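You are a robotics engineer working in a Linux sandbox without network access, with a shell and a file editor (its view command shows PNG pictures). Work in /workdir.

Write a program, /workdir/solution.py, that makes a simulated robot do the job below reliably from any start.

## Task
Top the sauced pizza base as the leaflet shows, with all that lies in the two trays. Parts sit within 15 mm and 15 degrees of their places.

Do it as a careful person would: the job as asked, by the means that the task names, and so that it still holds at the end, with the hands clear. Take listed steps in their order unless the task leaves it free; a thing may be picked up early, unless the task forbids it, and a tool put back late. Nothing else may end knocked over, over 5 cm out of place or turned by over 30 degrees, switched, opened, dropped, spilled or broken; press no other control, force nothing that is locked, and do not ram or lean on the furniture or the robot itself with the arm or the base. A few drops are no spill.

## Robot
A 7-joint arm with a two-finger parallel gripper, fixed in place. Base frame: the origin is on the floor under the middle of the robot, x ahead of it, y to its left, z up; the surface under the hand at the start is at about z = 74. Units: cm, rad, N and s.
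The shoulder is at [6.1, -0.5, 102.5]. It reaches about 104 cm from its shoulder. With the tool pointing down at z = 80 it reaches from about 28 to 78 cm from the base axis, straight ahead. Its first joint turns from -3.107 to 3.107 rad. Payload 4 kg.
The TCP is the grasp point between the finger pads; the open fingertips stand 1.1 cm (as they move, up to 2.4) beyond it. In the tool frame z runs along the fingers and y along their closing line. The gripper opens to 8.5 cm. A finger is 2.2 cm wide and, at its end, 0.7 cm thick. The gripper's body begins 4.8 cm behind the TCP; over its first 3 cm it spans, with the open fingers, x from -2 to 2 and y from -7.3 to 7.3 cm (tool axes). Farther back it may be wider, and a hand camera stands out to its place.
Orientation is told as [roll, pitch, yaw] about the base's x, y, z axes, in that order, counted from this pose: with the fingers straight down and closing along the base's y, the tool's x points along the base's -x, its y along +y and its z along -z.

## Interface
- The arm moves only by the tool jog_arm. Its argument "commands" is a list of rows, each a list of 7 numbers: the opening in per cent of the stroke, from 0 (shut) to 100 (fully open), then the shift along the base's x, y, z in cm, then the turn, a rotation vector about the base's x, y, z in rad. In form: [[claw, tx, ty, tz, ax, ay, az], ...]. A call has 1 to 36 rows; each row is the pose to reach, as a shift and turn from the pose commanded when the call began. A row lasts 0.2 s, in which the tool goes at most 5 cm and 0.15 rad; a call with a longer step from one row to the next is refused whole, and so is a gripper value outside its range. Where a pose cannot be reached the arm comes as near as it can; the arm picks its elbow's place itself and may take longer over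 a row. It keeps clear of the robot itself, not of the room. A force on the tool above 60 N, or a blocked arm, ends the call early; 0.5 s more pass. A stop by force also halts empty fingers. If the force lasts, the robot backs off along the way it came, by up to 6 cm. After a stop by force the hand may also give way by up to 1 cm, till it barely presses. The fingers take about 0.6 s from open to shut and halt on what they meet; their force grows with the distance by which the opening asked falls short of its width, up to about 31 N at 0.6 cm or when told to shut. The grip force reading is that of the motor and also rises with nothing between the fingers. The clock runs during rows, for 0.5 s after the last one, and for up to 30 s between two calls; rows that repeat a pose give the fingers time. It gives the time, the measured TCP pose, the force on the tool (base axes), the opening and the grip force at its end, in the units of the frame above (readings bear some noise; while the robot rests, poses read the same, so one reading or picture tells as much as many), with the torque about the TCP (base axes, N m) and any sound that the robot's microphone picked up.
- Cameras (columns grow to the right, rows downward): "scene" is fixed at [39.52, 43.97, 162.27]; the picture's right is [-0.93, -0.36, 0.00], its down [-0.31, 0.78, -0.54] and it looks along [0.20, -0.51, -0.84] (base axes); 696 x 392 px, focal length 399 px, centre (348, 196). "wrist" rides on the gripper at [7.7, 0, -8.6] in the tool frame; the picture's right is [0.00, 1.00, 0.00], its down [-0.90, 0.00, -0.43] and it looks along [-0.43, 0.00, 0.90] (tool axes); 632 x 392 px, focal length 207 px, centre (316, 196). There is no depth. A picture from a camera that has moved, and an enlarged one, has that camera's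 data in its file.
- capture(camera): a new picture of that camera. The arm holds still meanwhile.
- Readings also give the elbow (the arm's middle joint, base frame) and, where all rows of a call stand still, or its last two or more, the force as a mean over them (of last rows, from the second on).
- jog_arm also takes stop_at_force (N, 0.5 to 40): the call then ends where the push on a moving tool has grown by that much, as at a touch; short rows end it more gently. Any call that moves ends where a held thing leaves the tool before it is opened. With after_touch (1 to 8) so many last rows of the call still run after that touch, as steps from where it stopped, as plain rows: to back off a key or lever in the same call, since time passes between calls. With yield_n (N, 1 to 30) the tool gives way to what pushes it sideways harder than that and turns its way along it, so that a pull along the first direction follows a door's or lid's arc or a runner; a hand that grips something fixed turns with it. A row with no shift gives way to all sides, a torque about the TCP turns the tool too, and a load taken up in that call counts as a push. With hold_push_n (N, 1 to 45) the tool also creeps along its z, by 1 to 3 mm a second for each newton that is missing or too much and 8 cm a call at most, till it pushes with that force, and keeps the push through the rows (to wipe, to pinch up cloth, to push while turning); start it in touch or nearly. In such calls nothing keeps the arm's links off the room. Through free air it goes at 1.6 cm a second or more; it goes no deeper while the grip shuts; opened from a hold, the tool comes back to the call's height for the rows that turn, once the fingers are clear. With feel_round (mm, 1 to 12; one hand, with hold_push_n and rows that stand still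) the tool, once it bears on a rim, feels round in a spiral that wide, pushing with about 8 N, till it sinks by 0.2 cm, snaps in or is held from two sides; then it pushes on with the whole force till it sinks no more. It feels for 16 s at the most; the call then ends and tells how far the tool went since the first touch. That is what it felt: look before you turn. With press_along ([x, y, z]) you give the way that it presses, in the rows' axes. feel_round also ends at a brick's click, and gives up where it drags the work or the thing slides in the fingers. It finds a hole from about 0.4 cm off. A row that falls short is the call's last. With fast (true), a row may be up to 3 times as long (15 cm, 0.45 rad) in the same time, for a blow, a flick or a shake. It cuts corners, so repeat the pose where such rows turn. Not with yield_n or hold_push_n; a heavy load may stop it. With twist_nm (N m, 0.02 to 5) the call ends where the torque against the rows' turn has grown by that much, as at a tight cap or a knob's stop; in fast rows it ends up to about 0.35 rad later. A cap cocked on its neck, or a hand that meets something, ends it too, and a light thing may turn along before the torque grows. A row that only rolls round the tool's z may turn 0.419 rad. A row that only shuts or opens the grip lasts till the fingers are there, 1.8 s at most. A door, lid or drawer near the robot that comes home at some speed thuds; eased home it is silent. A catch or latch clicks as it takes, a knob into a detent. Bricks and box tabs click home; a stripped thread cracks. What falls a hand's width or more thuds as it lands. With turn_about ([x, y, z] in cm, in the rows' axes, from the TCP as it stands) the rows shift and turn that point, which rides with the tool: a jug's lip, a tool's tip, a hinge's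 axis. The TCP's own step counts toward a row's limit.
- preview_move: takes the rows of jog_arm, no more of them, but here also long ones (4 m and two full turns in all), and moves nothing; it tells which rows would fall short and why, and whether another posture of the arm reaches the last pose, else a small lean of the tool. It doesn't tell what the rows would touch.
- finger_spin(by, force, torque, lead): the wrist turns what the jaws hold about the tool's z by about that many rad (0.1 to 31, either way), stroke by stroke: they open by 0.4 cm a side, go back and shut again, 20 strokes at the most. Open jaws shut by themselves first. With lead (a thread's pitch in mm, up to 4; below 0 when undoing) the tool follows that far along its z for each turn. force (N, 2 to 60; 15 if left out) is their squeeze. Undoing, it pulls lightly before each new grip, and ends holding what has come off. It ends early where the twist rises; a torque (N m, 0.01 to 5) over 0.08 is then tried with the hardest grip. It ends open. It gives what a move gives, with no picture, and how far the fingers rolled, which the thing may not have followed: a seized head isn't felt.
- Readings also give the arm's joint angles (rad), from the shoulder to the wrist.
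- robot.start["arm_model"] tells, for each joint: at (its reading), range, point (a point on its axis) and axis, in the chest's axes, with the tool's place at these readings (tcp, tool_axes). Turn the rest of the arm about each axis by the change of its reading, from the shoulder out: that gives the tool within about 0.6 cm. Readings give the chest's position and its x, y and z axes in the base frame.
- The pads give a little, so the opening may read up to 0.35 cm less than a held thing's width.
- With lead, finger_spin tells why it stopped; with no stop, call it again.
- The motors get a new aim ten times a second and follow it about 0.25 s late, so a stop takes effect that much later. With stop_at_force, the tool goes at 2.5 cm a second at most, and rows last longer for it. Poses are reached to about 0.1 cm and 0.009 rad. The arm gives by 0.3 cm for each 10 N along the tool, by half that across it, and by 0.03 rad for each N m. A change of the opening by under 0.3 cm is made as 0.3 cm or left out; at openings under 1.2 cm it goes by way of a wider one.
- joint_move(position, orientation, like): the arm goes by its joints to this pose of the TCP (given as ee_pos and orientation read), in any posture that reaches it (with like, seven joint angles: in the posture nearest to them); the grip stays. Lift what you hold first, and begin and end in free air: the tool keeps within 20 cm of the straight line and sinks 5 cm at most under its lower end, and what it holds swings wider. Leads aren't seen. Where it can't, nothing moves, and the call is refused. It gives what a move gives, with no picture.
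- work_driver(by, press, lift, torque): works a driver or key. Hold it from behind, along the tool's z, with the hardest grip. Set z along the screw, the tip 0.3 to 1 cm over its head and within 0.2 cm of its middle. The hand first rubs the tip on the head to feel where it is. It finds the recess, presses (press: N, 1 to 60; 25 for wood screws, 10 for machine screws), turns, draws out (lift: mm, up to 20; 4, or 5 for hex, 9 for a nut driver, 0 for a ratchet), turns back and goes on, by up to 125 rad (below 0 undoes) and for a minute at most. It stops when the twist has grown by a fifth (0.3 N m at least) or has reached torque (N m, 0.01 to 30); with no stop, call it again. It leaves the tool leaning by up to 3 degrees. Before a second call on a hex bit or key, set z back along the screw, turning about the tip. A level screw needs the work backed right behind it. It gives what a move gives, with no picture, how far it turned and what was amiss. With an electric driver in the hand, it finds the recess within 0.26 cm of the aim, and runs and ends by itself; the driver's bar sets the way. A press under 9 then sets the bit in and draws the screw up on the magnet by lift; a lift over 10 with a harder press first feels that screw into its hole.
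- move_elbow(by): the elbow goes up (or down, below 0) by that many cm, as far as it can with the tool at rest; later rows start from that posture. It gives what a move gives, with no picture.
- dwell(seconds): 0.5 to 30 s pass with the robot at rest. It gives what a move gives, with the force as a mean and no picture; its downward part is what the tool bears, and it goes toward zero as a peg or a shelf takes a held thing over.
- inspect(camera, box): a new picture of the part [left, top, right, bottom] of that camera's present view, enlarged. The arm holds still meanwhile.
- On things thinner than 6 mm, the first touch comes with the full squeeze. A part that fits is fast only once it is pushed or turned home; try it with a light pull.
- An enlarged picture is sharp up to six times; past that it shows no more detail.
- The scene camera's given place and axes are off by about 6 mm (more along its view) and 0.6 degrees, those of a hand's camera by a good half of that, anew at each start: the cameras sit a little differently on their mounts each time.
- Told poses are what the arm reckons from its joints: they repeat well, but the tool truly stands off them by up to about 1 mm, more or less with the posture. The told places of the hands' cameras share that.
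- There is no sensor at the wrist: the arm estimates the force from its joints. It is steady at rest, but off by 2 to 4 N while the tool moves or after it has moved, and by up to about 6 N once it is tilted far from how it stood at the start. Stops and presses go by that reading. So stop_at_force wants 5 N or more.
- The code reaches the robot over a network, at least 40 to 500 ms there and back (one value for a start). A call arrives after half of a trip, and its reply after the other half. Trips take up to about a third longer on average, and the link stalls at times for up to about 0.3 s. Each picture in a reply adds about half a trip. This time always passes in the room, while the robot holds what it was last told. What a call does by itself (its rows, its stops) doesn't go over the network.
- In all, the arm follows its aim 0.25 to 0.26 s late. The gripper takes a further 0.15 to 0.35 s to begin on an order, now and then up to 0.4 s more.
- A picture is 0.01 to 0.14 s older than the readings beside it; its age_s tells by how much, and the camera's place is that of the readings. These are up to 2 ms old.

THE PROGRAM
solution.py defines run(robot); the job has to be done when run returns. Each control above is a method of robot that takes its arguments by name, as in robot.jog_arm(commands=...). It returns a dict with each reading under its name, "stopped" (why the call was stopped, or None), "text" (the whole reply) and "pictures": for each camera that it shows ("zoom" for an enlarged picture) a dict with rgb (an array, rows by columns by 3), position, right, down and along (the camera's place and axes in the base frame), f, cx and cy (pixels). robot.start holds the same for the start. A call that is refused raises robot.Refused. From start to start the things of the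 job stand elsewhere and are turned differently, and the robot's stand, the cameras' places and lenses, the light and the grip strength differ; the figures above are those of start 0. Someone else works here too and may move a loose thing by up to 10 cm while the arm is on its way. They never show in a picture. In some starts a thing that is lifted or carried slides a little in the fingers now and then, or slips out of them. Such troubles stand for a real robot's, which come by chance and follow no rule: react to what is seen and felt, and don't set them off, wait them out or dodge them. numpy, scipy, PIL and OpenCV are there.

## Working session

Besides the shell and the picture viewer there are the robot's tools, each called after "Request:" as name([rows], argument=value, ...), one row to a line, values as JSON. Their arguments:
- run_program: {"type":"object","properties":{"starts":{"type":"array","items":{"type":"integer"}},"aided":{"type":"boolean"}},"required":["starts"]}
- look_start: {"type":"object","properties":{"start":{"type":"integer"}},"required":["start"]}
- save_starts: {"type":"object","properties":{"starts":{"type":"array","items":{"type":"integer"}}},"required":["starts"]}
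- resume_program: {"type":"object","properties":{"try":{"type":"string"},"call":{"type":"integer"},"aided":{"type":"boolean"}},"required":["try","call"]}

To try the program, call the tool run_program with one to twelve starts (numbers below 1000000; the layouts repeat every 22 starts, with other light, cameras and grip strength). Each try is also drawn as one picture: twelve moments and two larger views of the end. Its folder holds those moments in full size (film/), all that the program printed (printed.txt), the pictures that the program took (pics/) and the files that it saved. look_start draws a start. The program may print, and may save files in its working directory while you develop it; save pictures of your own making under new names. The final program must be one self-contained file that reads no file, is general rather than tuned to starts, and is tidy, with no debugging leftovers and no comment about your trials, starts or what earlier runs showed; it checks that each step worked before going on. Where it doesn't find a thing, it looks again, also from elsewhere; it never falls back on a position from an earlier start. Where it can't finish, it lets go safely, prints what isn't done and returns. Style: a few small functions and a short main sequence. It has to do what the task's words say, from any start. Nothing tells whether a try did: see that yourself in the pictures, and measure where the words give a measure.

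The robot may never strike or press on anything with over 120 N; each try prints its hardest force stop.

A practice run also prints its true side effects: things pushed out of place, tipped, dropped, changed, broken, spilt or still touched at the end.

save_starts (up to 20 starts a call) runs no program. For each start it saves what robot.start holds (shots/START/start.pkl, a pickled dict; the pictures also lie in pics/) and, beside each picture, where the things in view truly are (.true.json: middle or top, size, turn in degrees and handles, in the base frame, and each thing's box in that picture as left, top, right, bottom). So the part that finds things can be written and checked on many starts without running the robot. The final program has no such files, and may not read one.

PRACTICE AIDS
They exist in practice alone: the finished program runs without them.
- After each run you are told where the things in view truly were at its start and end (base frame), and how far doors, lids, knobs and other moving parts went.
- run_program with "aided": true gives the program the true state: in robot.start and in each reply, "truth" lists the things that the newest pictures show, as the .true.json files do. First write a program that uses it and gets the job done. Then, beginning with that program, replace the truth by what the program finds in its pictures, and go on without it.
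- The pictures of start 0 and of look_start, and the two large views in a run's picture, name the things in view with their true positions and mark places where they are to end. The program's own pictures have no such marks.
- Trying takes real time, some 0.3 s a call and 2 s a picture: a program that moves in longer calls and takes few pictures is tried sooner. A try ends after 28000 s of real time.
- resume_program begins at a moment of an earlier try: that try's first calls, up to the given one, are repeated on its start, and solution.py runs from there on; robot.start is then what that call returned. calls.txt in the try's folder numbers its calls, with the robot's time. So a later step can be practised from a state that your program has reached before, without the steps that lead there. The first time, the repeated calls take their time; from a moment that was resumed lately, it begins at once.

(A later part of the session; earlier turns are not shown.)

Request:
run_program(starts=[20,21,110,113,116,119,122,124,127,128])

```text
start 20: the program ran to its end; ended at 751 s after 496 calls; force stops 0; side effects: none; picture: runs/036_start20/film.png
truly, at the start (base frame, cm): thick tomato slice middle [49.6, 33.2, 76.3], turned -90.0 degrees; thick tomato slice middle [49.6, 41.8, 76.3], turned -67.0 degrees; thick tomato slice middle [58.0, 33.2, 76.3], turned -44.0 degrees; thick tomato slice middle [58.0, 41.8, 76.3], turned -21.0 degrees; thick tomato slice middle [66.4, 33.2, 76.3], turned 2.0 degrees; mozzarella slice middle [50.0, -9.1, 76.4], turned -90.0 degrees; mozzarella slice middle [50.0, -15.5, 76.4], turned -90.0 degrees; mozzarella slice middle [50.0, -21.9, 76.4], turned -90.0 degrees; mozzarella slice middle [58.0, -9.1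, 76.4], turned -90.0 degrees; mozzarella slice middle [58.0, -15.5, 76.4], turned -90.0 degrees; sausage ball middle [58.0, -21.9, 77.1], turned -90.0 degrees; sausage ball middle [66.0, -9.1, 77.1], turned -20.0 degrees; sausage ball middle [66.0, -15.5, 77.1], turned 50.0 degrees; sausage ball middle [66.0, -21.9, 77.1], turned 120.0 degrees; olive half middle [66.4, 41.8, 76.4], turned -90.0 degrees; topping tray middle [58.0, -15.5, 76.0], turned -90.0 degrees
truly, at the end (base frame, cm): thick tomato slice middle [50.9, 11.0, 77.0], turned -127.0 degrees; thick tomato slice middle [58.1, 18.2, 77.0], turned -26.0 degrees; thick tomato slice middle [58.1, 3.4, 77.0], turned -15.0 degrees; thick tomato slice middle [65.3, 11.1, 77.0], turned -100.0 degrees; thick tomato slice middle [58.1, 11.1, 77.0], turned 8.0 degrees; mozzarella slice middle [58.2, 11.0, 78.1], turned -108.0 degrees; mozzarella slice middle [65.4, 11.1, 78.1], turned -71.0 degrees; mozzarella slice middle [58.2, 3.9, 78.1], turned -153.0 degrees; mozzarella slice middle [58.1, 18.2, 78.1], turned -85.0 degrees; mozzarella slice middle [51.0, 11.1, 78.1], turned -74.0 degrees; sausage ball middle [52.6, 5.4, 77.8], turned -111.0 degrees; sausage ball middle [63.8, 16.8, 77.8], turned -101.0 degrees; sausage ball middle [52.5, 16.5, 77.8], turned 79.0 degrees; sausage ball middle [63.9, 5.5, 77.8], turned -153.0 degrees; olive half middle [58.2, 11.2, 79.3], turned -156.0 degrees; sauced pizza base middle [58.0, 11.0, 76.5], turned -90.0 degrees
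The pizza is topped.

start 21: the program ran to its end; ended at 778 s after 525 calls; force stops 0; side effects: none; picture: runs/036_start21/film.png
truly, at the start (base frame, cm): thick tomato slice middle [49.6, 28.2, 76.3], turned -90.0 degrees; thick tomato slice middle [49.6, 36.8, 76.3], turned -67.0 degrees; thick tomato slice middle [58.0, 28.2, 76.3], turned -44.0 degrees; thick tomato slice middle [58.0, 36.8, 76.3], turned -21.0 degrees; thick tomato slice middle [66.4, 28.2, 76.3], turned 2.0 degrees; mozzarella slice middle [50.0, -14.1, 76.4], turned -90.0 degrees; mozzarella slice middle [50.0, -20.5, 76.4], turned -90.0 degrees; mozzarella slice middle [50.0, -26.9, 76.4], turned -90.0 degrees; mozzarella slice middle [58.0, -14.1, 76.4], turned -90.0 degrees; mozzarella slice middle [58.0, -20.5, 76.4], turned -90.0 degrees; sausage ball middle [58.0, -26.9, 77.1], turned -90.0 degrees; sausage ball middle [66.0, -14.1, 77.1], turned -20.0 degrees; sausage ball middle [66.0, -20.5, 77.1], turned 50.0 degrees; sausage ball middle [66.0, -26.9, 77.1], turned 120.0 degrees; olive half middle [66.4, 36.8, 76.4], turned -90.0 degrees; topping tray middle [58.0, -20.5, 76.0], turned -90.0 degrees
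truly, at the end (base frame, cm): thick tomato slice middle [58.1, 6.1, 77.0], turned -64.0 degrees; thick tomato slice middle [58.0, 13.3, 77.0], turned -24.0 degrees; thick tomato slice middle [50.9, 6.0, 77.0], turned -91.0 degrees; thick tomato slice middle [65.3, 5.9, 77.0], turned -72.0 degrees; thick tomato slice middle [58.0, -1.3, 77.0], turned 51.0 degrees; mozzarella slice middle [58.1, 6.1, 78.1], turned 2.0 degrees; mozzarella slice middle [65.3, 6.0, 78.1], turned -66.0 degrees; mozzarella slice middle [58.0, -1.3, 78.1], turned -139.0 degrees; mozzarella slice middle [58.0, 13.0, 78.1], turned -126.0 degrees; mozzarella slice middle [50.9, 6.0, 78.1], turned -69.0 degrees; sausage ball middle [52.5, 0.2, 77.8], turned -108.0 degrees; sausage ball middle [63.8, 11.5, 77.8], turned -93.0 degrees; sausage ball middle [52.4, 11.7, 77.8], turned 113.0 degrees; sausage ball middle [63.7, 0.5, 77.8], turned -152.0 degrees; olive half middle [58.0, 6.0, 79.3], turned -148.0 degrees; sauced pizza base middle [58.0, 6.0, 76.5], turned -90.0 degrees
The pizza is topped.

start 110: the program ran to its end; ended at 820 s after 564 calls; force stops 0; side effects: none; picture: runs/036_start110/film.png
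truly, at the start (base frame, cm): thick tomato slice middle [54.6, 18.2, 76.3], turned -90.0 degrees; thick tomato slice middle [54.6, 26.8, 76.3], turned -67.0 degrees; thick tomato slice middle [63.0, 18.2, 76.3], turned -44.0 degrees; thick tomato slice middle [63.0, 26.8, 76.3], turned -21.0 degrees; thick tomato slice middle [71.4, 18.2, 76.3], turned 2.0 degrees; mozzarella slice middle [55.0, -24.1, 76.4], turned -90.0 degrees; mozzarella slice middle [55.0, -30.5, 76.4], turned -90.0 degrees; mozzarella slice middle [55.0, -36.9, 76.4], turned -90.0 degrees; mozzarella slice middle [63.0, -24.1, 76.4], turned -90.0 degrees; mozzarella slice middle [63.0, -30.5, 76.4], turned -90.0 degrees; sausage ball middle [63.0, -36.9, 77.1], turned -90.0 degrees; sausage ball middle [71.0, -24.1, 77.1], turned -20.0 degrees; sausage ball middle [71.0, -30.5, 77.1], turned 50.0 degrees; sausage ball middle [71.0, -36.9, 77.1], turned 120.0 degrees; olive half middle [71.4, 26.8, 76.4], turned -90.0 degrees; topping tray middle [63.0, -30.5, 76.0], turned -90.0 degrees
truly, at the end (base frame, cm): thick tomato slice middle [56.0, -4.1, 77.0], turned -111.0 degrees; thick tomato slice middle [63.1, 3.1, 77.0], turned -36.0 degrees; thick tomato slice middle [63.1, -11.1, 77.0], turned -7.0 degrees; thick tomato slice middle [70.3, -4.1, 77.0], turned -71.0 degrees; thick tomato slice middle [63.2, -4.0, 77.0], turned -3.0 degrees; mozzarella slice middle [63.1, -4.0, 78.1], turned 6.0 degrees; mozzarella slice middle [70.4, -4.0, 78.1], turned -106.0 degrees; mozzarella slice middle [63.2, -11.2, 78.1], turned -143.0 degrees; mozzarella slice middle [63.1, 3.3, 78.1], turned -148.0 degrees; mozzarella slice middle [55.9, -4.0, 78.1], turned -63.0 degrees; sausage ball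 middle [57.5, -9.6, 77.8], turned -102.0 degrees; sausage ball middle [68.8, 1.6, 77.8], turned -120.0 degrees; sausage ball middle [57.5, 1.6, 77.8], turned 79.0 degrees; sausage ball middle [69.0, -9.7, 77.8], turned -153.0 degrees; olive half middle [63.1, -4.1, 79.3], turned -153.0 degrees; sauced pizza base middle [63.0, -4.0, 76.5], turned -90.0 degrees
The pizza is topped.

start 113: the program ran to its end; ended at 859 s after 537 calls; force stops 0; side effects: none; picture: runs/036_start113/film.png
truly, at the start (base frame, cm): thick tomato slice middle [49.6, 38.2, 76.3], turned -90.0 degrees; thick tomato slice middle [49.6, 46.8, 76.3], turned -67.0 degrees; thick tomato slice middle [58.0, 38.2, 76.3], turned -44.0 degrees; thick tomato slice middle [58.0, 46.8, 76.3], turned -21.0 degrees; thick tomato slice middle [66.4, 38.2, 76.3], turned 2.0 degrees; mozzarella slice middle [50.0, -4.1, 76.4], turned -90.0 degrees; mozzarella slice middle [50.0, -10.5, 76.4], turned -90.0 degrees; mozzarella slice middle [50.0, -16.9, 76.4], turned -90.0 degrees; mozzarella slice middle [58.0, -4.1, 76.4], turned -90.0 degrees; mozzarella slice middle [58.0, -10.5, 76.4], turned -90.0 degrees; sausage ball middle [58.0, -16.9, 77.1], turned -90.0 degrees; sausage ball middle [66.0, -4.1, 77.1], turned -20.0 degrees; sausage ball middle [66.0, -10.5, 77.1], turned 50.0 degrees; sausage ball middle [66.0, -16.9, 77.1], turned 120.0 degrees; olive half middle [66.4, 46.8, 76.4], turned -90.0 degrees; topping tray middle [58.0, -10.5, 76.0], turned -90.0 degrees
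truly, at the end (base frame, cm): thick tomato slice middle [50.8, 16.1, 77.0], turned -156.0 degrees; thick tomato slice middle [58.0, 23.4, 77.0], turned -60.0 degrees; thick tomato slice middle [58.4, 9.4, 77.0], turned -35.0 degrees; thick tomato slice middle [65.2, 16.2, 77.0], turned -99.0 degrees; thick tomato slice middle [58.1, 16.3, 77.0], turned 10.0 degrees; mozzarella slice middle [58.1, 16.3, 78.1], turned 24.0 degrees; mozzarella slice middle [65.2, 16.2, 78.1], turned -115.0 degrees; mozzarella slice middle [58.1, 8.9, 78.1], turned -139.0 degrees; mozzarella slice middle [58.0, 23.2, 78.1], turned -120.0 degrees; mozzarella slice middle [50.9, 16.2, 78.1], turned -80.0 degrees; sausage ball middle [63.8, 10.7, 77.8], turned -27.0 degrees; sausage ball middle [63.7, 21.8, 77.8], turned -99.0 degrees; sausage ball middle [52.4, 21.8, 77.8], turned 73.0 degrees; sausage ball middle [52.5, 10.6, 77.8], turned 81.0 degrees; olive half middle [58.1, 16.3, 79.3], turned -155.0 degrees; sauced pizza base middle [58.0, 16.0, 76.5], turned -90.0 degrees
The pizza is topped.

start 116: the program ran to its end; ended at 824 s after 500 calls; force stops 0; side effects: none; picture: runs/036_start116/film.png
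truly, at the start (base frame, cm): thick tomato slice middle [49.6, 18.2, 76.3], turned -90.0 degrees; thick tomato slice middle [49.6, 26.8, 76.3], turned -67.0 degrees; thick tomato slice middle [58.0, 18.2, 76.3], turned -44.0 degrees; thick tomato slice middle [58.0, 26.8, 76.3], turned -21.0 degrees; thick tomato slice middle [66.4, 18.2, 76.3], turned 2.0 degrees; mozzarella slice middle [50.0, -24.1, 76.4], turned -90.0 degrees; mozzarella slice middle [50.0, -30.5, 76.4], turned -90.0 degrees; mozzarella slice middle [50.0, -36.9, 76.4], turned -90.0 degrees; mozzarella slice middle [58.0, -24.1, 76.4], turned -90.0 degrees; mozzarella slice middle [58.0, -30.5, 76.4], turned -90.0 degrees; sausage ball middle [58.0, -36.9, 77.1], turned -90.0 degrees; sausage ball middle [66.0, -24.1, 77.1], turned -20.0 degrees; sausage ball middle [66.0, -30.5, 77.1], turned 50.0 degrees; sausage ball middle [66.0, -36.9, 77.1], turned 120.0 degrees; olive half middle [66.4, 26.8, 76.4], turned -90.0 degrees; topping tray middle [58.0, -30.5, 76.0], turned -90.0 degrees
truly, at the end (base frame, cm): thick tomato slice middle [51.0, -3.9, 77.0], turned -138.0 degrees; thick tomato slice middle [58.1, 3.3, 77.0], turned -44.0 degrees; thick tomato slice middle [58.1, -11.2, 77.0], turned -1.0 degrees; thick tomato slice middle [65.4, -3.9, 77.0], turned -93.0 degrees; thick tomato slice middle [58.2, -3.8, 77.0], turned -5.0 degrees; mozzarella slice middle [58.2, -3.9, 78.1], turned 8.0 degrees; mozzarella slice middle [65.4, -3.9, 78.1], turned -56.0 degrees; mozzarella slice middle [58.2, -11.2, 78.1], turned -140.0 degrees; mozzarella slice middle [58.1, 3.2, 78.1], turned -120.0 degrees; mozzarella slice middle [51.0, -4.0, 78.1], turned -60.0 degrees; sausage ball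 middle [52.6, -9.7, 77.8], turned -155.0 degrees; sausage ball middle [63.8, 1.7, 77.8], turned -123.0 degrees; sausage ball middle [52.5, 1.7, 77.8], turned 76.0 degrees; sausage ball middle [63.8, -9.6, 77.8], turned -163.0 degrees; olive half middle [58.3, -4.0, 79.3], turned -162.0 degrees; sauced pizza base middle [58.0, -4.0, 76.5], turned -90.0 degrees
The pizza is topped.

start 119: the program ran to its end; ended at 860 s after 517 calls; force stops 0; side effects: none; picture: runs/036_start119/film.png
truly, at the start (base frame, cm): thick tomato slice middle [49.6, 33.2, 76.3], turned -90.0 degrees; thick tomato slice middle [49.6, 41.8, 76.3], turned -67.0 degrees; thick tomato slice middle [58.0, 33.2, 76.3], turned -44.0 degrees; thick tomato slice middle [58.0, 41.8, 76.3], turned -21.0 degrees; thick tomato slice middle [66.4, 33.2, 76.3], turned 2.0 degrees; mozzarella slice middle [50.0, -9.1, 76.4], turned -90.0 degrees; mozzarella slice middle [50.0, -15.5, 76.4], turned -90.0 degrees; mozzarella slice middle [50.0, -21.9, 76.4], turned -90.0 degrees; mozzarella slice middle [58.0, -9.1, 76.4], turned -90.0 degrees; mozzarella slice middle [58.0, -15.5, 76.4], turned -90.0 degrees; sausage ball middle [58.0, -21.9, 77.1], turned -90.0 degrees; sausage ball middle [66.0, -9.1, 77.1], turned -20.0 degrees; sausage ball middle [66.0, -15.5, 77.1], turned 50.0 degrees; sausage ball middle [66.0, -21.9, 77.1], turned 120.0 degrees; olive half middle [66.4, 41.8, 76.4], turned -90.0 degrees; sauced pizza base middle [58.0, 11.0, 76.5], turned -90.0 degrees
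truly, at the end (base frame, cm): thick tomato slice middle [51.0, 10.9, 77.0], turned -133.0 degrees; thick tomato slice middle [58.1, 18.3, 77.0], turned -55.0 degrees; thick tomato slice middle [58.2, 3.8, 77.0], turned 48.0 degrees; thick tomato slice middle [65.4, 11.0, 77.0], turned -99.0 degrees; thick tomato slice middle [58.2, 11.0, 77.0], turned 8.0 degrees; mozzarella slice middle [58.3, 11.1, 78.1], turned -108.0 degrees; mozzarella slice middle [65.5, 11.0, 78.1], turned -71.0 degrees; mozzarella slice middle [58.2, 3.7, 78.1], turned -179.0 degrees; mozzarella slice middle [58.2, 18.3, 78.1], turned -50.0 degrees; mozzarella slice middle [51.0, 10.9, 78.1], turned -74.0 degrees; sausage ball middle [52.7, 5.3, 77.8], turned -112.0 degrees; sausage ball middle [63.8, 16.7, 77.8], turned -111.0 degrees; sausage ball middle [52.5, 16.6, 77.8], turned 64.0 degrees; sausage ball middle [63.9, 5.4, 77.8], turned -176.0 degrees; olive half middle [58.4, 11.2, 79.3], turned -157.0 degrees; sauced pizza base middle [58.0, 11.0, 76.5], turned -90.0 degrees
The pizza is topped.

start 122: the program ran to its end; ended at 769 s after 508 calls; force stops 0; side effects: none; picture: runs/036_start122/film.png
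truly, at the start (base frame, cm): thick tomato slice middle [49.6, 33.2, 76.3], turned -90.0 degrees; thick tomato slice middle [49.6, 41.8, 76.3], turned -67.0 degrees; thick tomato slice middle [58.0, 33.2, 76.3], turned -44.0 degrees; thick tomato slice middle [58.0, 41.8, 76.3], turned -21.0 degrees; thick tomato slice middle [66.4, 33.2, 76.3], turned 2.0 degrees; mozzarella slice middle [50.0, -9.1, 76.4], turned -90.0 degrees; mozzarella slice middle [50.0, -15.5, 76.4], turned -90.0 degrees; mozzarella slice middle [50.0, -21.9, 76.4], turned -90.0 degrees; mozzarella slice middle [58.0, -9.1, 76.4], turned -90.0 degrees; mozzarella slice middle [58.0, -15.5, 76.4], turned -90.0 degrees; sausage ball middle [58.0, -21.9, 77.1], turned -90.0 degrees; sausage ball middle [66.0, -9.1, 77.1], turned -20.0 degrees; sausage ball middle [66.0, -15.5, 77.1], turned 50.0 degrees; sausage ball middle [66.0, -21.9, 77.1], turned 120.0 degrees; olive half middle [66.4, 41.8, 76.4], turned -90.0 degrees; topping tray middle [58.0, -15.5, 76.0], turned -90.0 degrees
truly, at the end (base frame, cm): thick tomato slice middle [51.0, 10.9, 77.0], turned -128.0 degrees; thick tomato slice middle [58.1, 18.3, 77.0], turned -56.0 degrees; thick tomato slice middle [58.0, 3.6, 77.0], turned 8.0 degrees; thick tomato slice middle [65.4, 11.0, 77.0], turned -100.0 degrees; thick tomato slice middle [58.2, 11.1, 77.0], turned 8.0 degrees; mozzarella slice middle [58.2, 10.9, 78.1], turned -109.0 degrees; mozzarella slice middle [65.4, 11.1, 78.1], turned -71.0 degrees; mozzarella slice middle [58.3, 3.7, 78.1], turned -144.0 degrees; mozzarella slice middle [58.3, 18.2, 78.1], turned -121.0 degrees; mozzarella slice middle [51.0, 11.0, 78.1], turned -99.0 degrees; sausage ball middle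 [52.6, 5.4, 77.8], turned -113.0 degrees; sausage ball middle [63.9, 16.6, 77.8], turned -117.0 degrees; sausage ball middle [52.6, 16.7, 77.8], turned 84.0 degrees; sausage ball middle [63.8, 5.4, 77.8], turned 171.0 degrees; olive half middle [58.3, 11.2, 79.3], turned -156.0 degrees; sauced pizza base middle [58.0, 11.0, 76.5], turned -90.0 degrees
The pizza is topped.

start 124: the program ran to its end; ended at 820 s after 517 calls; force stops 0; side effects: none; picture: runs/036_start124/film.png
truly, at the start (base frame, cm): thick tomato slice middle [54.6, 33.2, 76.3], turned -90.0 degrees; thick tomato slice middle [54.6, 41.8, 76.3], turned -67.0 degrees; thick tomato slice middle [63.0, 33.2, 76.3], turned -44.0 degrees; thick tomato slice middle [63.0, 41.8, 76.3], turned -21.0 degrees; thick tomato slice middle [71.4, 33.2, 76.3], turned 2.0 degrees; mozzarella slice middle [55.0, -9.1, 76.4], turned -90.0 degrees; mozzarella slice middle [55.0, -15.5, 76.4], turned -90.0 degrees; mozzarella slice middle [55.0, -21.9, 76.4], turned -90.0 degrees; mozzarella slice middle [63.0, -9.1, 76.4], turned -90.0 degrees; mozzarella slice middle [63.0, -15.5, 76.4], turned -90.0 degrees; sausage ball middle [63.0, -21.9, 77.1], turned -90.0 degrees; sausage ball middle [71.0, -9.1, 77.1], turned -20.0 degrees; sausage ball middle [71.0, -15.5, 77.1], turned 50.0 degrees; sausage ball middle [71.0, -21.9, 77.1], turned 120.0 degrees; olive half middle [71.4, 41.8, 76.4], turned -90.0 degrees; topping tray middle [63.0, -15.5, 76.0], turned -90.0 degrees
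truly, at the end (base frame, cm): thick tomato slice middle [63.1, 10.9, 77.0], turned -89.0 degrees; thick tomato slice middle [63.3, 18.0, 77.0], turned -28.0 degrees; thick tomato slice middle [63.0, 3.7, 77.0], turned -14.0 degrees; thick tomato slice middle [70.4, 10.9, 77.0], turned -87.0 degrees; thick tomato slice middle [56.0, 10.9, 77.0], turned -67.0 degrees; mozzarella slice middle [63.2, 10.9, 78.1], turned 4.0 degrees; mozzarella slice middle [70.3, 10.9, 78.1], turned -68.0 degrees; mozzarella slice middle [63.2, 3.8, 78.1], turned -141.0 degrees; mozzarella slice middle [63.2, 18.0, 78.1], turned -46.0 degrees; mozzarella slice middle [55.9, 10.9, 78.1], turned -76.0 degrees; sausage ball middle [57.6, 5.3, 77.8], turned -68.0 degrees; sausage ball middle [68.8, 16.7, 77.8], turned -99.0 degrees; sausage ball middle [57.6, 16.3, 77.8], turned 83.0 degrees; sausage ball middle [68.8, 5.2, 77.8], turned -126.0 degrees; olive half middle [63.2, 10.8, 79.3], turned -150.0 degrees; sauced pizza base middle [63.0, 11.0, 76.5], turned -90.0 degrees
The pizza is topped.

start 127: the program ran to its end; ended at 814 s after 510 calls; force stops 0; side effects: none; picture: runs/036_start127/film.png
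truly, at the start (base frame, cm): thick tomato slice middle [49.6, 28.2, 76.3], turned -90.0 degrees; thick tomato slice middle [49.6, 36.8, 76.3], turned -67.0 degrees; thick tomato slice middle [58.0, 28.2, 76.3], turned -44.0 degrees; thick tomato slice middle [58.0, 36.8, 76.3], turned -21.0 degrees; thick tomato slice middle [66.4, 28.2, 76.3], turned 2.0 degrees; mozzarella slice middle [50.0, -14.1, 76.4], turned -90.0 degrees; mozzarella slice middle [50.0, -20.5, 76.4], turned -90.0 degrees; mozzarella slice middle [50.0, -26.9, 76.4], turned -90.0 degrees; mozzarella slice middle [58.0, -14.1, 76.4], turned -90.0 degrees; mozzarella slice middle [58.0, -20.5, 76.4], turned -90.0 degrees; sausage ball middle [58.0, -26.9, 77.1], turned -90.0 degrees; sausage ball middle [66.0, -14.1, 77.1], turned -20.0 degrees; sausage ball middle [66.0, -20.5, 77.1], turned 50.0 degrees; sausage ball middle [66.0, -26.9, 77.1], turned 120.0 degrees; olive half middle [66.4, 36.8, 76.4], turned -90.0 degrees; topping tray middle [58.0, -20.5, 76.0], turned -90.0 degrees
truly, at the end (base frame, cm): thick tomato slice middle [50.9, 6.0, 77.0], turned -134.0 degrees; thick tomato slice middle [58.0, 13.3, 77.0], turned -23.0 degrees; thick tomato slice middle [58.0, -1.2, 77.0], turned -8.0 degrees; thick tomato slice middle [65.3, 6.0, 77.0], turned -57.0 degrees; thick tomato slice middle [58.1, 6.1, 77.0], turned 7.0 degrees; mozzarella slice middle [58.1, 6.1, 78.1], turned -3.0 degrees; mozzarella slice middle [65.4, 6.1, 78.1], turned -65.0 degrees; mozzarella slice middle [58.1, -1.3, 78.1], turned -144.0 degrees; mozzarella slice middle [58.1, 13.5, 78.1], turned -55.0 degrees; mozzarella slice middle [51.0, 6.1, 78.1], turned -69.0 degrees; sausage ball middle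 [63.8, 0.5, 77.8], turned -17.0 degrees; sausage ball middle [63.8, 11.7, 77.8], turned -118.0 degrees; sausage ball middle [52.5, 11.7, 77.8], turned 63.0 degrees; sausage ball middle [52.5, 0.3, 77.8], turned 80.0 degrees; olive half middle [58.1, 6.1, 79.3], turned -153.0 degrees; sauced pizza base middle [58.0, 6.0, 76.5], turned -90.0 degrees
The pizza is topped.

start 128: the program ran to its end; ended at 846 s after 557 calls; force stops 0; side effects: none; picture: runs/036_start128/film.png
truly, at the start (base frame, cm): thick tomato slice middle [54.6, 23.2, 76.3], turned -90.0 degrees; thick tomato slice middle [54.6, 31.8, 76.3], turned -67.0 degrees; thick tomato slice middle [63.0, 23.2, 76.3], turned -44.0 degrees; thick tomato slice middle [63.0, 31.8, 76.3], turned -21.0 degrees; thick tomato slice middle [71.4, 23.2, 76.3], turned 2.0 degrees; mozzarella slice middle [55.0, -19.1, 76.4], turned -90.0 degrees; mozzarella slice middle [55.0, -25.5, 76.4], turned -90.0 degrees; mozzarella slice middle [55.0, -31.9, 76.4], turned -90.0 degrees; mozzarella slice middle [63.0, -19.1, 76.4], turned -90.0 degrees; mozzarella slice middle [63.0, -25.5, 76.4], turned -90.0 degrees; sausage ball middle [63.0, -31.9, 77.1], turned -90.0 degrees; sausage ball middle [71.0, -19.1, 77.1], turned -20.0 degrees; sausage ball middle [71.0, -25.5, 77.1], turned 50.0 degrees; sausage ball middle [71.0, -31.9, 77.1], turned 120.0 degrees; olive half middle [71.4, 31.8, 76.4], turned -90.0 degrees; sauced pizza base middle [63.0, 1.0, 76.5], turned -90.0 degrees
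truly, at the end (base frame, cm): thick tomato slice middle [56.1, 1.0, 77.0], turned -135.0 degrees; thick tomato slice middle [63.2, 8.1, 77.0], turned -55.0 degrees; thick tomato slice middle [62.8, -6.6, 77.0], turned -4.0 degrees; thick tomato slice middle [70.4, 1.0, 77.0], turned -120.0 degrees; thick tomato slice middle [63.3, 1.0, 77.0], turned -22.0 degrees; mozzarella slice middle [63.2, 1.0, 78.1], turned 12.0 degrees; mozzarella slice middle [70.4, 1.0, 78.1], turned -62.0 degrees; mozzarella slice middle [63.2, -6.2, 78.1], turned -141.0 degrees; mozzarella slice middle [63.2, 8.2, 78.1], turned -120.0 degrees; mozzarella slice middle [56.1, 1.0, 78.1], turned -65.0 degrees; sausage ball middle [69.0, -4.6, 77.8], turned -15.0 degrees; sausage ball middle [68.9, 6.6, 77.8], turned -102.0 degrees; sausage ball middle [57.6, 6.6, 77.8], turned 57.0 degrees; sausage ball middle [57.6, -4.6, 77.8], turned 107.0 degrees; olive half middle [63.3, 1.0, 79.3], turned -146.0 degrees; sauced pizza base middle [63.0, 1.0, 76.5], turned -90.0 degrees
The pizza is topped.
```

```bash
cd /workdir; cmp solution.py dev/main.py && echo same; cat dev/chk.py | head -40; ls runs/036_start20 runs/036_start20/film; ls runs/036_start20/pics | head -8; cat runs/036_start*/printed.txt; python - <<'E'
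import json,glob
f=sorted(glob.glob('shots/0/pics/*scene.true.json')+glob.glob('shots/0/*scene.true.json'))
print(f)
d=json.load(open(f[0]))
for t in (d if isinstance(d,list) else d.get('things',d)): print(t)
E
```

```text
same
# usage: chk.py run_prefix : what stands out in the traces
import sys,glob,re
for f in sorted(glob.glob('runs/%s_*/trace.txt'%sys.argv[1])):
    T=open(f).read().split('\n'); n=lambda p:sum(bool(re.search(p,l)) for l in T)
    print(f[5:-10],'empty',n('EMPTY'),'none',n('-> None'),'unseated',n('is_seated.*False'),'hard',[l.split()[1:] for l in T if 'HARD' in l],'force',n('force on the tool')-1,'reach',n('REACH'),'notfound',n('NONE'))
runs/036_start20:
calls.txt
film
film.png
pics
printed.txt
solution.py

runs/036_start20/film:
00_0s.png
01_39s.png
02_66s.png
03_105s.png
04_134s.png
05_191s.png
06_240s.png
07_335s.png
08_415s.png
09_571s.png
10_667s.png
11_751s.png
000_scene.json
000_scene.png
000_wrist.json
000_wrist.png
004_wrist.json
004_wrist.png
007_wrist.json
007_wrist.png
The pizza is topped.
The pizza is topped.
The pizza is topped.
The pizza is topped.
The pizza is topped.
The pizza is topped.
The pizza is topped.
The pizza is topped.
The pizza is topped.
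The pizza is topped.
['shots/0/pics/000_scene.true.json']
{'name': 'thick tomato slice', 'centre': [54.6, 18.2, 76.3], 'size': [5.1, 5.1, 1.0], 'yaw': -90.0, 'tilt': 0, 'foot_top_z': [75.8, 76.8], 'box': [320, 282, 343, 305]}
{'name': 'thick tomato slice', 'centre': [54.6, 26.8, 76.3], 'size': [5.1, 5.1, 1.0], 'yaw': -67.0, 'tilt': 0, 'foot_top_z': [75.8, 76.8], 'box': [304, 318, 328, 344]}
{'name': 'thick tomato slice', 'centre': [63.0, 18.2, 76.3], 'size': [5.1, 5.1, 1.0], 'yaw': -44.0, 'tilt': 0, 'foot_top_z': [75.8, 76.8], 'box': [286, 270, 309, 292]}
{'name': 'thick tomato slice', 'centre': [63.0, 26.8, 76.3], 'size': [5.1, 5.1, 1.0], 'yaw': -21.0, 'tilt': 0, 'foot_top_z': [75.8, 76.8], 'box': [268, 305, 292, 329]}
{'name': 'thick tomato slice', 'centre': [71.4, 18.2, 76.3], 'size': [5.1, 5.1, 1.0], 'yaw': 2.0, 'tilt': 0, 'foot_top_z': [75.8, 76.8], 'box': [253, 258, 275, 279]}
{'name': 'mozzarella slice', 'centre': [55.0, -24.1, 76.4], 'size': [3.6, 3.6, 1.2], 'yaw': -90.0, 'tilt': 0, 'foot_top_z': [75.8, 77.0], 'box': [383, 146, 396, 158]}
{'name': 'mozzarella slice', 'centre': [55.0, -30.5, 76.4], 'size': [3.6, 3.6, 1.2], 'yaw': -90.0, 'tilt': 0, 'foot_top_z': [75.8, 77.0], 'box': [390, 129, 403, 141]}
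{'name': 'mozzarella slice', 'centre': [55.0, -36.9, 76.4], 'size': [3.6, 3.6, 1.2], 'yaw': -90.0, 'tilt': 0, 'foot_top_z': [75.8, 77.0], 'box': [397, 114, 409, 125]}
{'name': 'mozzarella slice', 'centre': [63.0, -24.1, 76.4], 'size': [3.6, 3.6, 1.2], 'yaw': -90.0, 'tilt': 0, 'foot_top_z': [75.8, 77.0], 'box': [355, 138, 368, 150]}
{'name': 'mozzarella slice', 'centre': [63.0, -30.5, 76.4], 'size': [3.6, 3.6, 1.2], 'yaw': -90.0, 'tilt': 0, 'foot_top_z': [75.8, 77.0], 'box': [363, 122, 375, 133]}
{'name': 'sausage ball', 'centre': [63.0, -36.9, 77.1], 'size': [2.9, 3.1, 2.6], 'yaw': -90.0, 'tilt': 0, 'foot_top_z': [75.8, 78.4], 'box': [371, 105, 377, 116]}
{'name': 'sausage ball', 'centre': [71.0, -24.1, 77.1], 'size': [2.9, 3.1, 2.6], 'yaw': -20.0, 'tilt': 0, 'foot_top_z': [75.8, 78.4], 'box': [329, 129, 340, 140]}
{'name': 'sausage ball', 'centre': [71.0, -30.5, 77.1], 'size': [2.9, 3.1, 2.6], 'yaw': 50.0, 'tilt': 0, 'foot_top_z': [75.8, 78.4], 'box': [338, 113, 349, 124]}
{'name': 'sausage ball', 'centre': [71.0, -36.9, 77.1], 'size': [2.9, 3.1, 2.6], 'yaw': 120.0, 'tilt': 0, 'foot_top_z': [75.8, 78.4], 'box': [346, 99, 356, 109]}
{'name': 'olive half', 'centre': [71.4, 26.8, 76.4], 'size': [2.1, 2.1, 1.2], 'yaw': -90.0, 'tilt': 0, 'foot_top_z': [75.8, 77.0], 'box': [240, 297, 251, 308]}
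{'name': 'sauced pizza base', 'centre': [63.0, -4.0, 76.5], 'size': [24.2, 24.2, 1.4], 'yaw': -90.0, 'tilt': 0, 'foot_top_z': [75.8, 77.1], 'box': [286, 162, 383, 246]}
```

View /workdir/runs/036_start20/film.png

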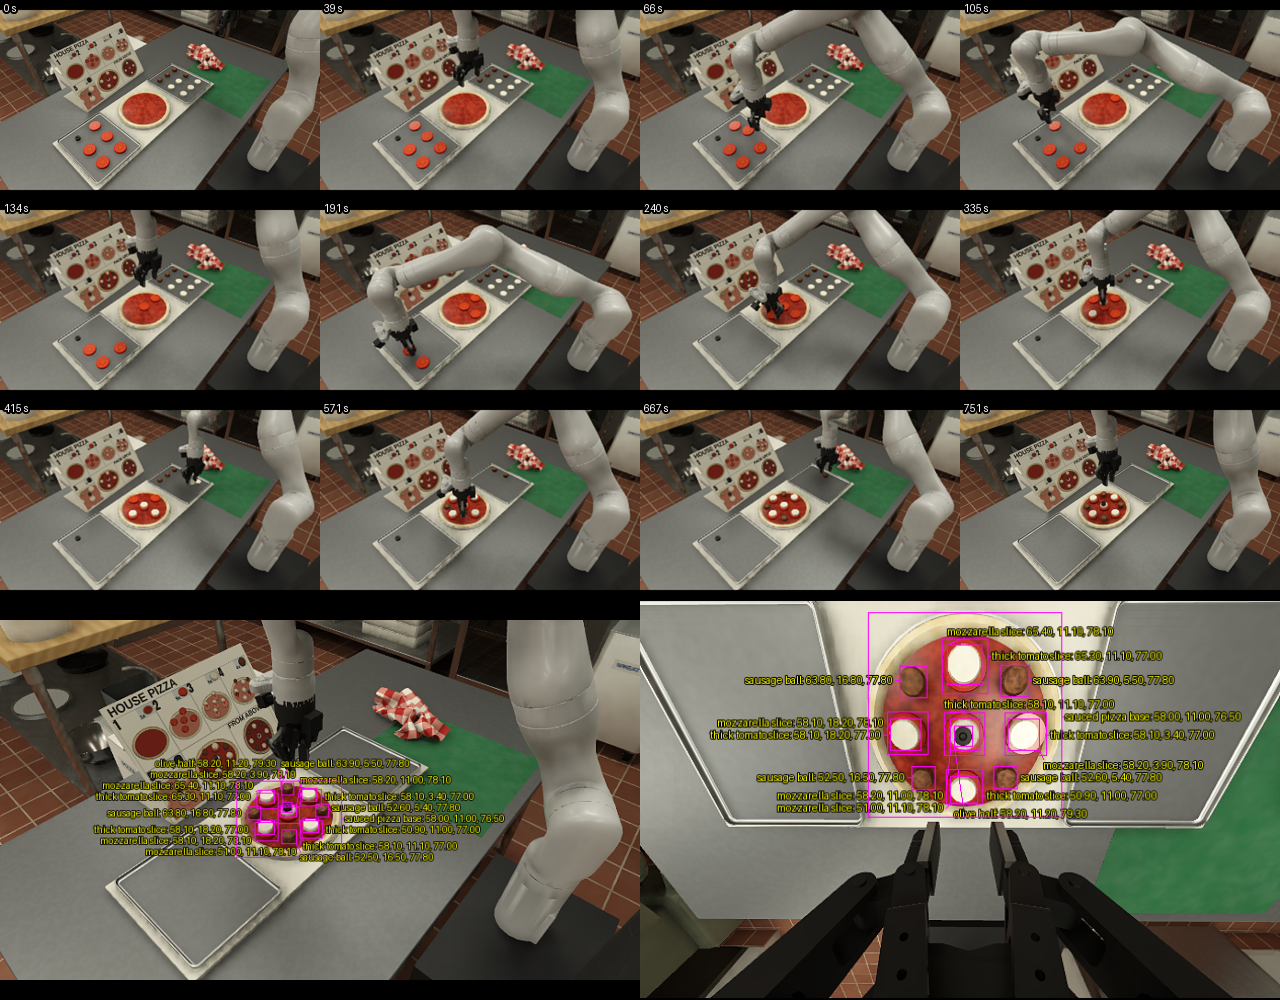

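View /workdir/runs/036_start21/film.png

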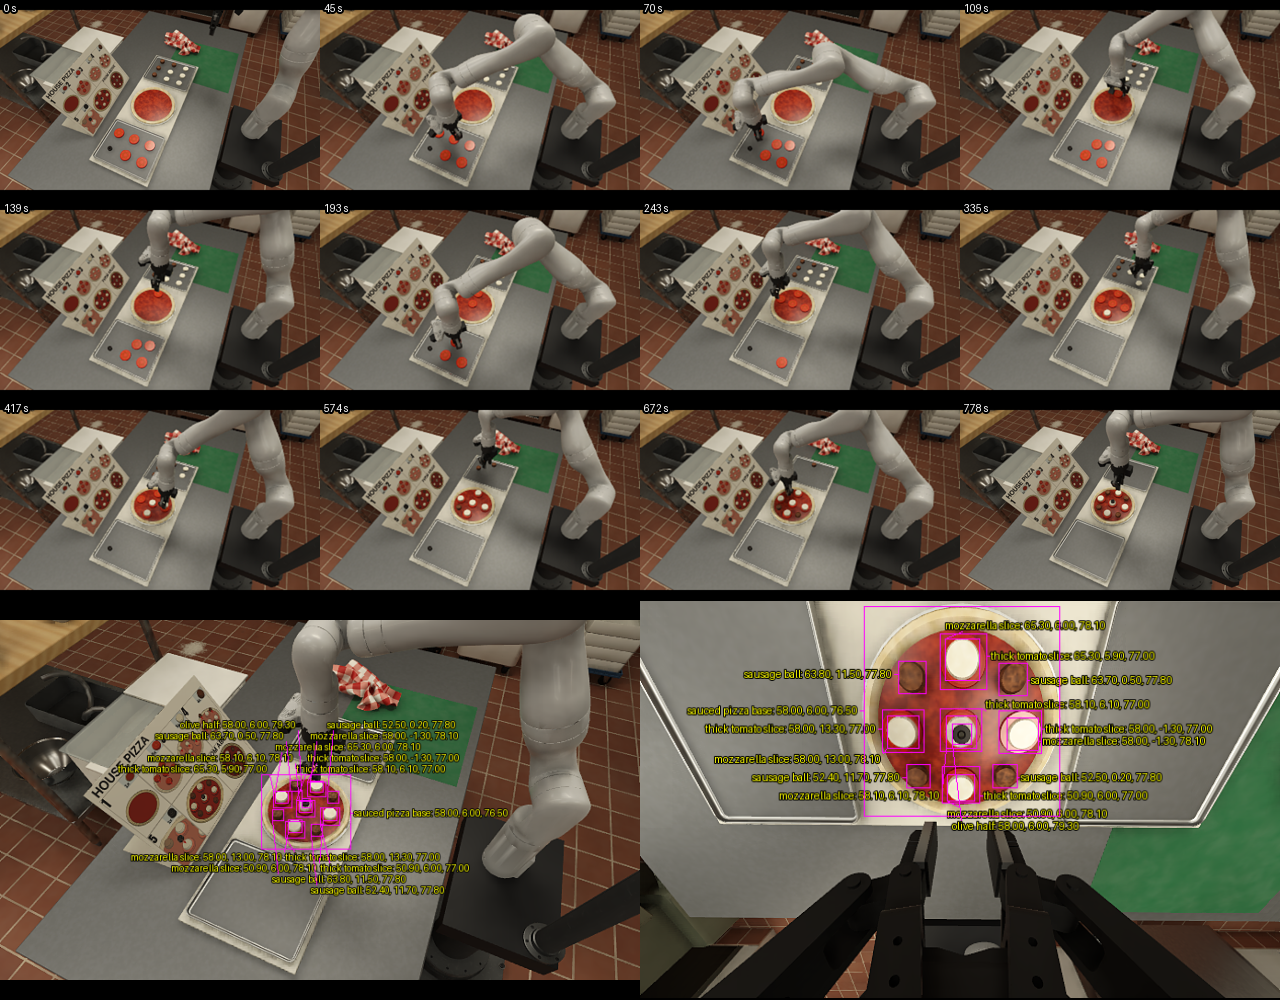

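```bash
cd /workdir; python - <<'E'
from PIL import Image
ims=[]
for s,box in ((20,(90,50,340,260)),(21,(70,70,310,310))):
    im=Image.open(f'runs/036_start{s}/film/00_0s.png'); print(im.size)
    k=im.size[0]/696
    im=im.crop([int(v*k) for v in box]); im=im.resize((int(im.size[0]*700/im.size[1]),700),Image.LANCZOS); ims.append(im)
W=sum(i.size[0] for i in ims); o=Image.new('RGB',(W,700)); x=0
for i in ims: o.paste(i,(x,0)); x+=i.size[0]
o.save('dev/leaf_2021.png')
E
sed -n 1,75p runs/036_start110/calls.txt | cut -c1-220
```

```text
(640, 400)
(640, 400)
1 1.1 s jog_arm
2 8.6 s joint_move
3 8.6 s capture
4 15.9 s jog_arm
5 15.9 s capture
6 20.8 s jog_arm
7 20.9 s capture
8 29.0 s jog_arm
9 29.1 s capture
10 34.1 s jog_arm
11 34.1 s capture
12 37.5 s jog_arm
13 37.5 s capture
14 39.7 s jog_arm
15 39.7 s capture
16 43.5 s jog_arm
17 43.5 s capture
18 45.1 s jog_arm
19 45.2 s capture
20 49.0 s jog_arm
21 49.0 s capture
22 53.4 s jog_arm
23 55.5 s jog_arm
24 57.5 s jog_arm
25 58.2 s jog_arm
26 60.2 s jog_arm
27 63.1 s jog_arm
28 63.1 s capture
29 66.9 s jog_arm
30 67.0 s capture
31 69.0 s jog_arm
32 69.1 s capture
33 72.9 s jog_arm
34 73.0 s capture
35 73.8 s jog_arm
36 76.1 s jog_arm
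37 77.3 s jog_arm
38 78.3 s dwell
39 79.3 s dwell
40 81.1 s jog_arm
41 82.1 s dwell
42 83.2 s dwell
43 87.7 s jog_arm
44 88.8 s dwell
45 89.8 s dwell
46 89.8 s capture
47 92.7 s jog_arm
48 93.8 s jog_arm
49 95.6 s jog_arm
50 99.7 s jog_arm
51 99.8 s capture
52 103.6 s jog_arm
53 103.6 s capture
54 105.9 s jog_arm
55 106.0 s capture
56 109.8 s jog_arm
57 109.8 s capture
58 110.6 s jog_arm
59 113.0 s jog_arm
60 114.1 s jog_arm
61 115.2 s dwell
62 116.2 s dwell
63 118.0 s jog_arm
64 119.0 s dwell
65 120.0 s dwell
66 123.8 s jog_arm
67 124.8 s dwell
68 125.9 s dwell
69 125.9 s capture
70 128.8 s jog_arm
71 129.9 s jog_arm
72 131.7 s jog_arm
73 134.0 s jog_arm
74 134.0 s capture
75 138.1 s jog_arm
```

View /workdir/dev/leaf_2021.png

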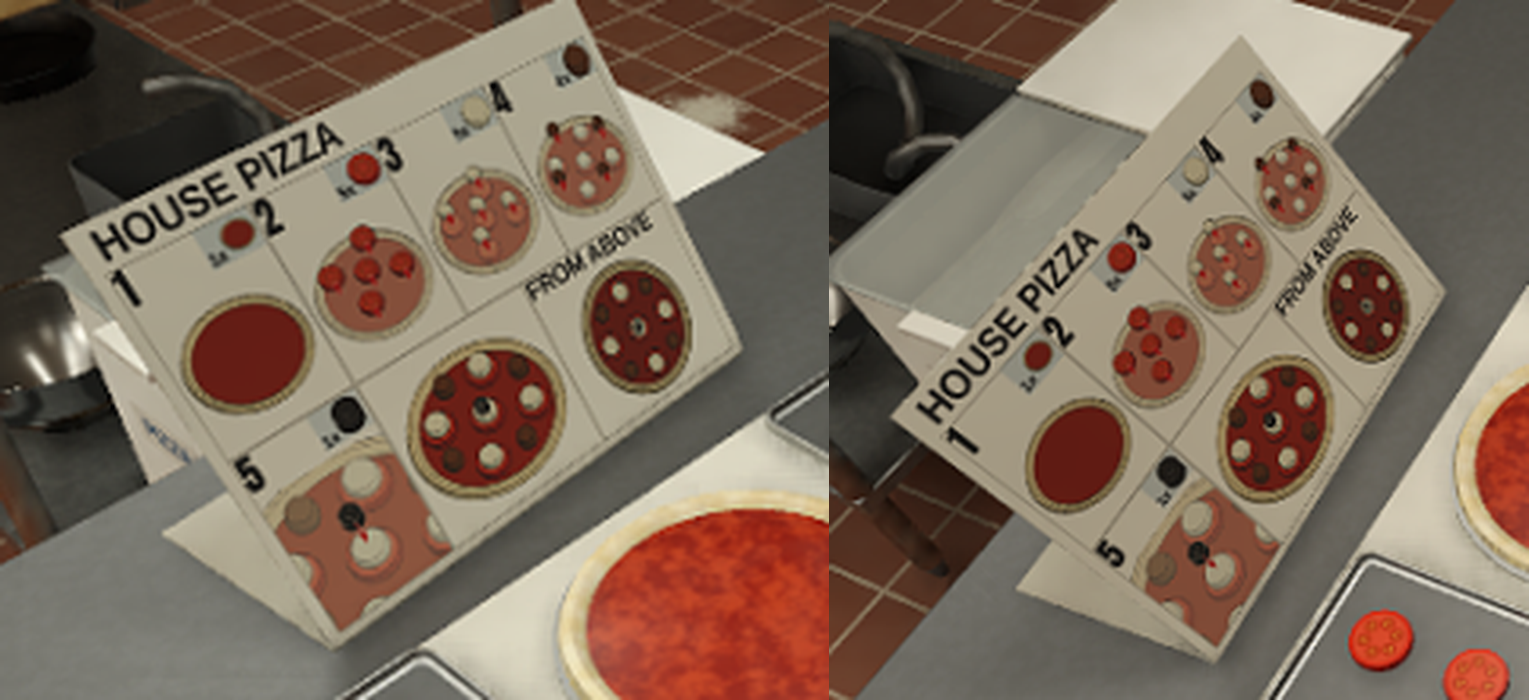

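```bash
cd /workdir; cat > dev/end036.py <<'E'
import numpy as np
R={20:((58,11),[(50.9,11),(58.1,18.2),(58.1,3.4),(65.3,11.1),(58.1,11.1)],[(58.2,11),(65.4,11.1),(58.2,3.9),(58.1,18.2),(51,11.1)],[(52.6,5.4),(63.8,16.8),(52.5,16.5),(63.9,5.5)],[(58.2,11.2)]),
21:((58,6),[(58.1,6.1),(58,13.3),(50.9,6),(65.3,5.9),(58,-1.3)],[(58.1,6.1),(65.3,6),(58,-1.3),(58,13),(50.9,6)],[(52.5,.2),(63.8,11.5),(52.4,11.7),(63.7,.5)],[(58,6)]),
110:((63,-4),[(56,-4.1),(63.1,3.1),(63.1,-11.1),(70.3,-4.1),(63.2,-4)],[(63.1,-4),(70.4,-4),(63.2,-11.2),(63.1,3.3),(55.9,-4)],[(57.5,-9.6),(68.8,1.6),(57.5,1.6),(69,-9.7)],[(63.1,-4.1)]),
113:((58,16),[(50.8,16.1),(58,23.4),(58.4,9.4),(65.2,16.2),(58.1,16.3)],[(58.1,16.3),(65.2,16.2),(58.1,8.9),(58,23.2),(50.9,16.2)],[(63.8,10.7),(63.7,21.8),(52.4,21.8),(52.5,10.6)],[(58.1,16.3)]),
116:((58,-4),[(51,-3.9),(58.1,3.3),(58.1,-11.2),(65.4,-3.9),(58.2,-3.8)],[(58.2,-3.9),(65.4,-3.9),(58.2,-11.2),(58.1,3.2),(51,-4)],[(52.6,-9.7),(63.8,1.7),(52.5,1.7),(63.8,-9.6)],[(58.3,-4)]),
119:((58,11),[(51,10.9),(58.1,18.3),(58.2,3.8),(65.4,11),(58.2,11)],[(58.3,11.1),(65.5,11),(58.2,3.7),(58.2,18.3),(51,10.9)],[(52.7,5.3),(63.8,16.7),(52.5,16.6),(63.9,5.4)],[(58.4,11.2)]),
122:((58,11),[(51,10.9),(58.1,18.3),(58,3.6),(65.4,11),(58.2,11.1)],[(58.2,10.9),(65.4,11.1),(58.3,3.7),(58.3,18.2),(51,11)],[(52.6,5.4),(63.9,16.6),(52.6,16.7),(63.8,5.4)],[(58.3,11.2)]),
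124:((63,11),[(63.1,10.9),(63.3,18),(63,3.7),(70.4,10.9),(56,10.9)],[(63.2,10.9),(70.3,10.9),(63.2,3.8),(63.2,18),(55.9,10.9)],[(57.6,5.3),(68.8,16.7),(57.6,16.3),(68.8,5.2)],[(63.2,10.8)]),
127:((58,6),[(50.9,6),(58,13.3),(58,-1.2),(65.3,6),(58.1,6.1)],[(58.1,6.1),(65.4,6.1),(58.1,-1.3),(58.1,13.5),(51,6.1)],[(63.8,.5),(63.8,11.7),(52.5,11.7),(52.5,.3)],[(58.1,6.1)]),
128:((63,1),[(56.1,1),(63.2,8.1),(62.8,-6.6),(70.4,1),(63.3,1)],[(63.2,1),(70.4,1),(63.2,-6.2),(63.2,8.2),(56.1,1)],[(69,-4.6),(68.9,6.6),(57.6,6.6),(57.6,-4.6)],[(63.3,1)])}
S=np.array([(0,0),(7.2,0),(-7.2,0),(0,7.2),(0,-7.2)]);B=5.66*np.array([(1,1),(1,-1),(-1,1),(-1,-1)])
for s,(c,*ps) in R.items():
    print(s,[round(max(np.linalg.norm(np.array(p)-c-t,axis=1).min() for t in T),2) for p,T in zip(ps,(S,S,B,S[:1]))])
E
python dev/end036.py; cat runs/036_start110/pics/029_wrist.json 2>/dev/null | head -c 600; ls runs/036_start110/pics | sed -n 1,60p | tr '\n' ' '; ls runs/036_start110/pics | wc -l; grep -c capture runs/036_start*/calls.txt
```

```text
20 [np.float64(0.41), np.float64(0.22), np.float64(0.29), np.float64(0.28)]
21 [np.float64(0.14), np.float64(0.2), np.float64(0.21), np.float64(0.0)]
110 [np.float64(0.22), np.float64(0.2), np.float64(0.34), np.float64(0.14)]
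113 [np.float64(0.72), np.float64(0.32), np.float64(0.39), np.float64(0.32)]
116 [np.float64(0.28), np.float64(0.22), np.float64(0.26), np.float64(0.3)]
119 [np.float64(0.22), np.float64(0.32), np.float64(0.36), np.float64(0.45)]
122 [np.float64(0.22), np.float64(0.32), np.float64(0.27), np.float64(0.36)]
124 [np.float64(0.36), np.float64(0.28), np.float64(0.44), np.float64(0.28)]
127 [np.float64(0.14), np.float64(0.32), np.float64(0.21), np.float64(0.14)]
128 [np.float64(0.45), np.float64(0.3), np.float64(0.35), np.float64(0.3)]
000_scene.json 000_scene.png 000_wrist.json 000_wrist.png 004_wrist.json 004_wrist.png 007_wrist.json 007_wrist.png 009_wrist.json 009_wrist.png 012_wrist.json 012_wrist.png 015_wrist.json 015_wrist.png 017_wrist.json 017_wrist.png 020_wrist.json 020_wrist.png 022_wrist.json 022_wrist.png 025_wrist.json 025_wrist.png 027_wrist.json 027_wrist.png 036_wrist.json 036_wrist.png 039_wrist.json 039_wrist.png 041_wrist.json 041_wrist.png 044_wrist.json 044_wrist.png 058_wrist.json 058_wrist.png 065_wrist.json 065_wrist.png 067_wrist.json 067_wrist.png 070_wrist.json 070_wrist.png 072_wrist.json 072_wrist.png 087_wrist.json 087_wrist.png 093_wrist.json 093_wrist.png 095_wrist.json 095_wrist.png 097_wrist.json 097_wrist.png 100_wrist.json 100_wrist.png 110_wrist.json 110_wrist.png 114_wrist.json 114_wrist.png 117_wrist.json 117_wrist.png 119_wrist.json 119_wrist.png 214
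runs/036_start110/calls.txt:105
runs/036_start113/calls.txt:103
runs/036_start116/calls.txt:103
runs/036_start119/calls.txt:101
runs/036_start122/calls.txt:96
runs/036_start124/calls.txt:94
runs/036_start127/calls.txt:98
runs/036_start128/calls.txt:106
runs/036_start20/calls.txt:89
runs/036_start21/calls.txt:99
```

```bash
cd /workdir; cat runs/036_start110/pics/036_wrist.json; echo; cat > dev/seq.py <<'E'
# usage: seq.py run : TCP at each wrist picture, with the calls between
import sys,glob,json,numpy as np
def tcp(j):
    r,d,a=(np.array(j[k]) for k in('right','down','along'))
    x=-0.90*d-0.43*a; z=-0.43*d+0.90*a
    return np.array(j['position'])-7.7*x+8.6*z
for run in sorted(glob.glob('runs/%s'%sys.argv[1])):
    L=[l.split() for l in open(run+'/calls.txt') if l[0].isdigit()]
    caps=[i for i,l in enumerate(L) if l[3]=='capture']
    fs=sorted(glob.glob(run+'/pics/*_wrist.json'))[1:]
    out=[]
    for k,f in enumerate(fs):
        j=json.load(open(f)); j=j.get('camera',j); p=tcp(j)
        n=caps[k]-caps[k-1]-1 if k else 0
        out.append((f[-14:-11],p,n))
    print(run,len(caps),len(fs))
    line=''
    for name,p,n in out:
        if p[2]>88.5:
            if line: print('  ',line); line=''
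        else: line+=f'[{n}]{name}({p[0]:.0f},{p[1]:.0f},{p[2]:.0f}) '
E
python dev/seq.py '036_start110' | cut -c1-260
```

```text
{"position": [66.76, -4.04, 104.42], "right": [0.001, -1.0, -0.0007], "down": [-0.9025, -0.0013, 0.4307], "along": [-0.4307, 0.0002, -0.9025], "f": 206.9, "cx": 316.0, "cy": 196.0, "age_s": 0.023}
runs/036_start110 105 105
   [1]022(57,16,84) [1]025(63,18,84) [1]027(63,18,80) 
   [1]039(57,16,84) [1]041(63,18,84) [1]044(63,18,79) [11]058(63,-11,82) 
   [1]067(65,16,84) [1]070(71,18,84) [1]072(71,18,79) [11]087(63,-4,82) 
   [1]095(49,16,84) [1]097(55,18,84) [1]100(55,18,79) [8]110(55,18,82) 
   [1]117(47,15,84) [1]119(54,18,84) [1]121(54,18,79) [18]142(56,-4,82) 
   [1]150(57,24,84) [1]153(63,27,85) [1]155(63,27,79) [13]171(70,-4,82) 
   [1]179(49,24,84) [1]181(55,27,84) [1]183(55,27,79) [11]196(63,3,82) 
   [1]204(57,-22,84) [1]206(63,-24,84) [1]209(63,-24,80) [10]220(63,-24,82) 
   [1]227(56,-21,84) [1]229(63,-24,84) [1]231(63,-24,80) [19]253(63,3,82) 
   [1]260(49,-21,85) [1]262(55,-24,85) [1]265(55,-24,80) [14]280(55,-24,82) [3]285(63,-4,82) 
   [1]292(57,-28,85) [1]294(63,-31,85) [1]296(63,-30,80) [23]322(56,-4,82) 
   [1]329(50,-27,85) [1]331(55,-31,85) [1]333(55,-31,80) [19]354(70,-4,82) 
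   [1]361(62,-8,85) [1]363(68,-9,85) [1]365(68,-9,81) [17]384(70,-4,82) 
   [1]391(50,-33,85) [1]393(55,-37,85) [1]395(55,-37,80) [25]423(63,-11,82) 
   [1]430(65,-22,85) [1]432(71,-24,85) [1]434(71,-24,81) [19]455(69,2,83) 
   [1]463(65,-28,85) [1]465(71,-31,85) [1]467(71,-31,81) [8]476(71,-31,83) [3]480(57,2,83) 
   [1]488(65,-32,85) [1]490(71,-37,85) [1]492(71,-37,81) [29]523(69,-10,83) 
   [1]534(58,-33,85) [1]536(63,-37,85) [1]539(63,-37,81) [33]574(58,-10,83) 
   [1]581(66,25,85) [1]583(71,27,85) [1]585(71,27,80) [23]610(63,-4,83) 
```

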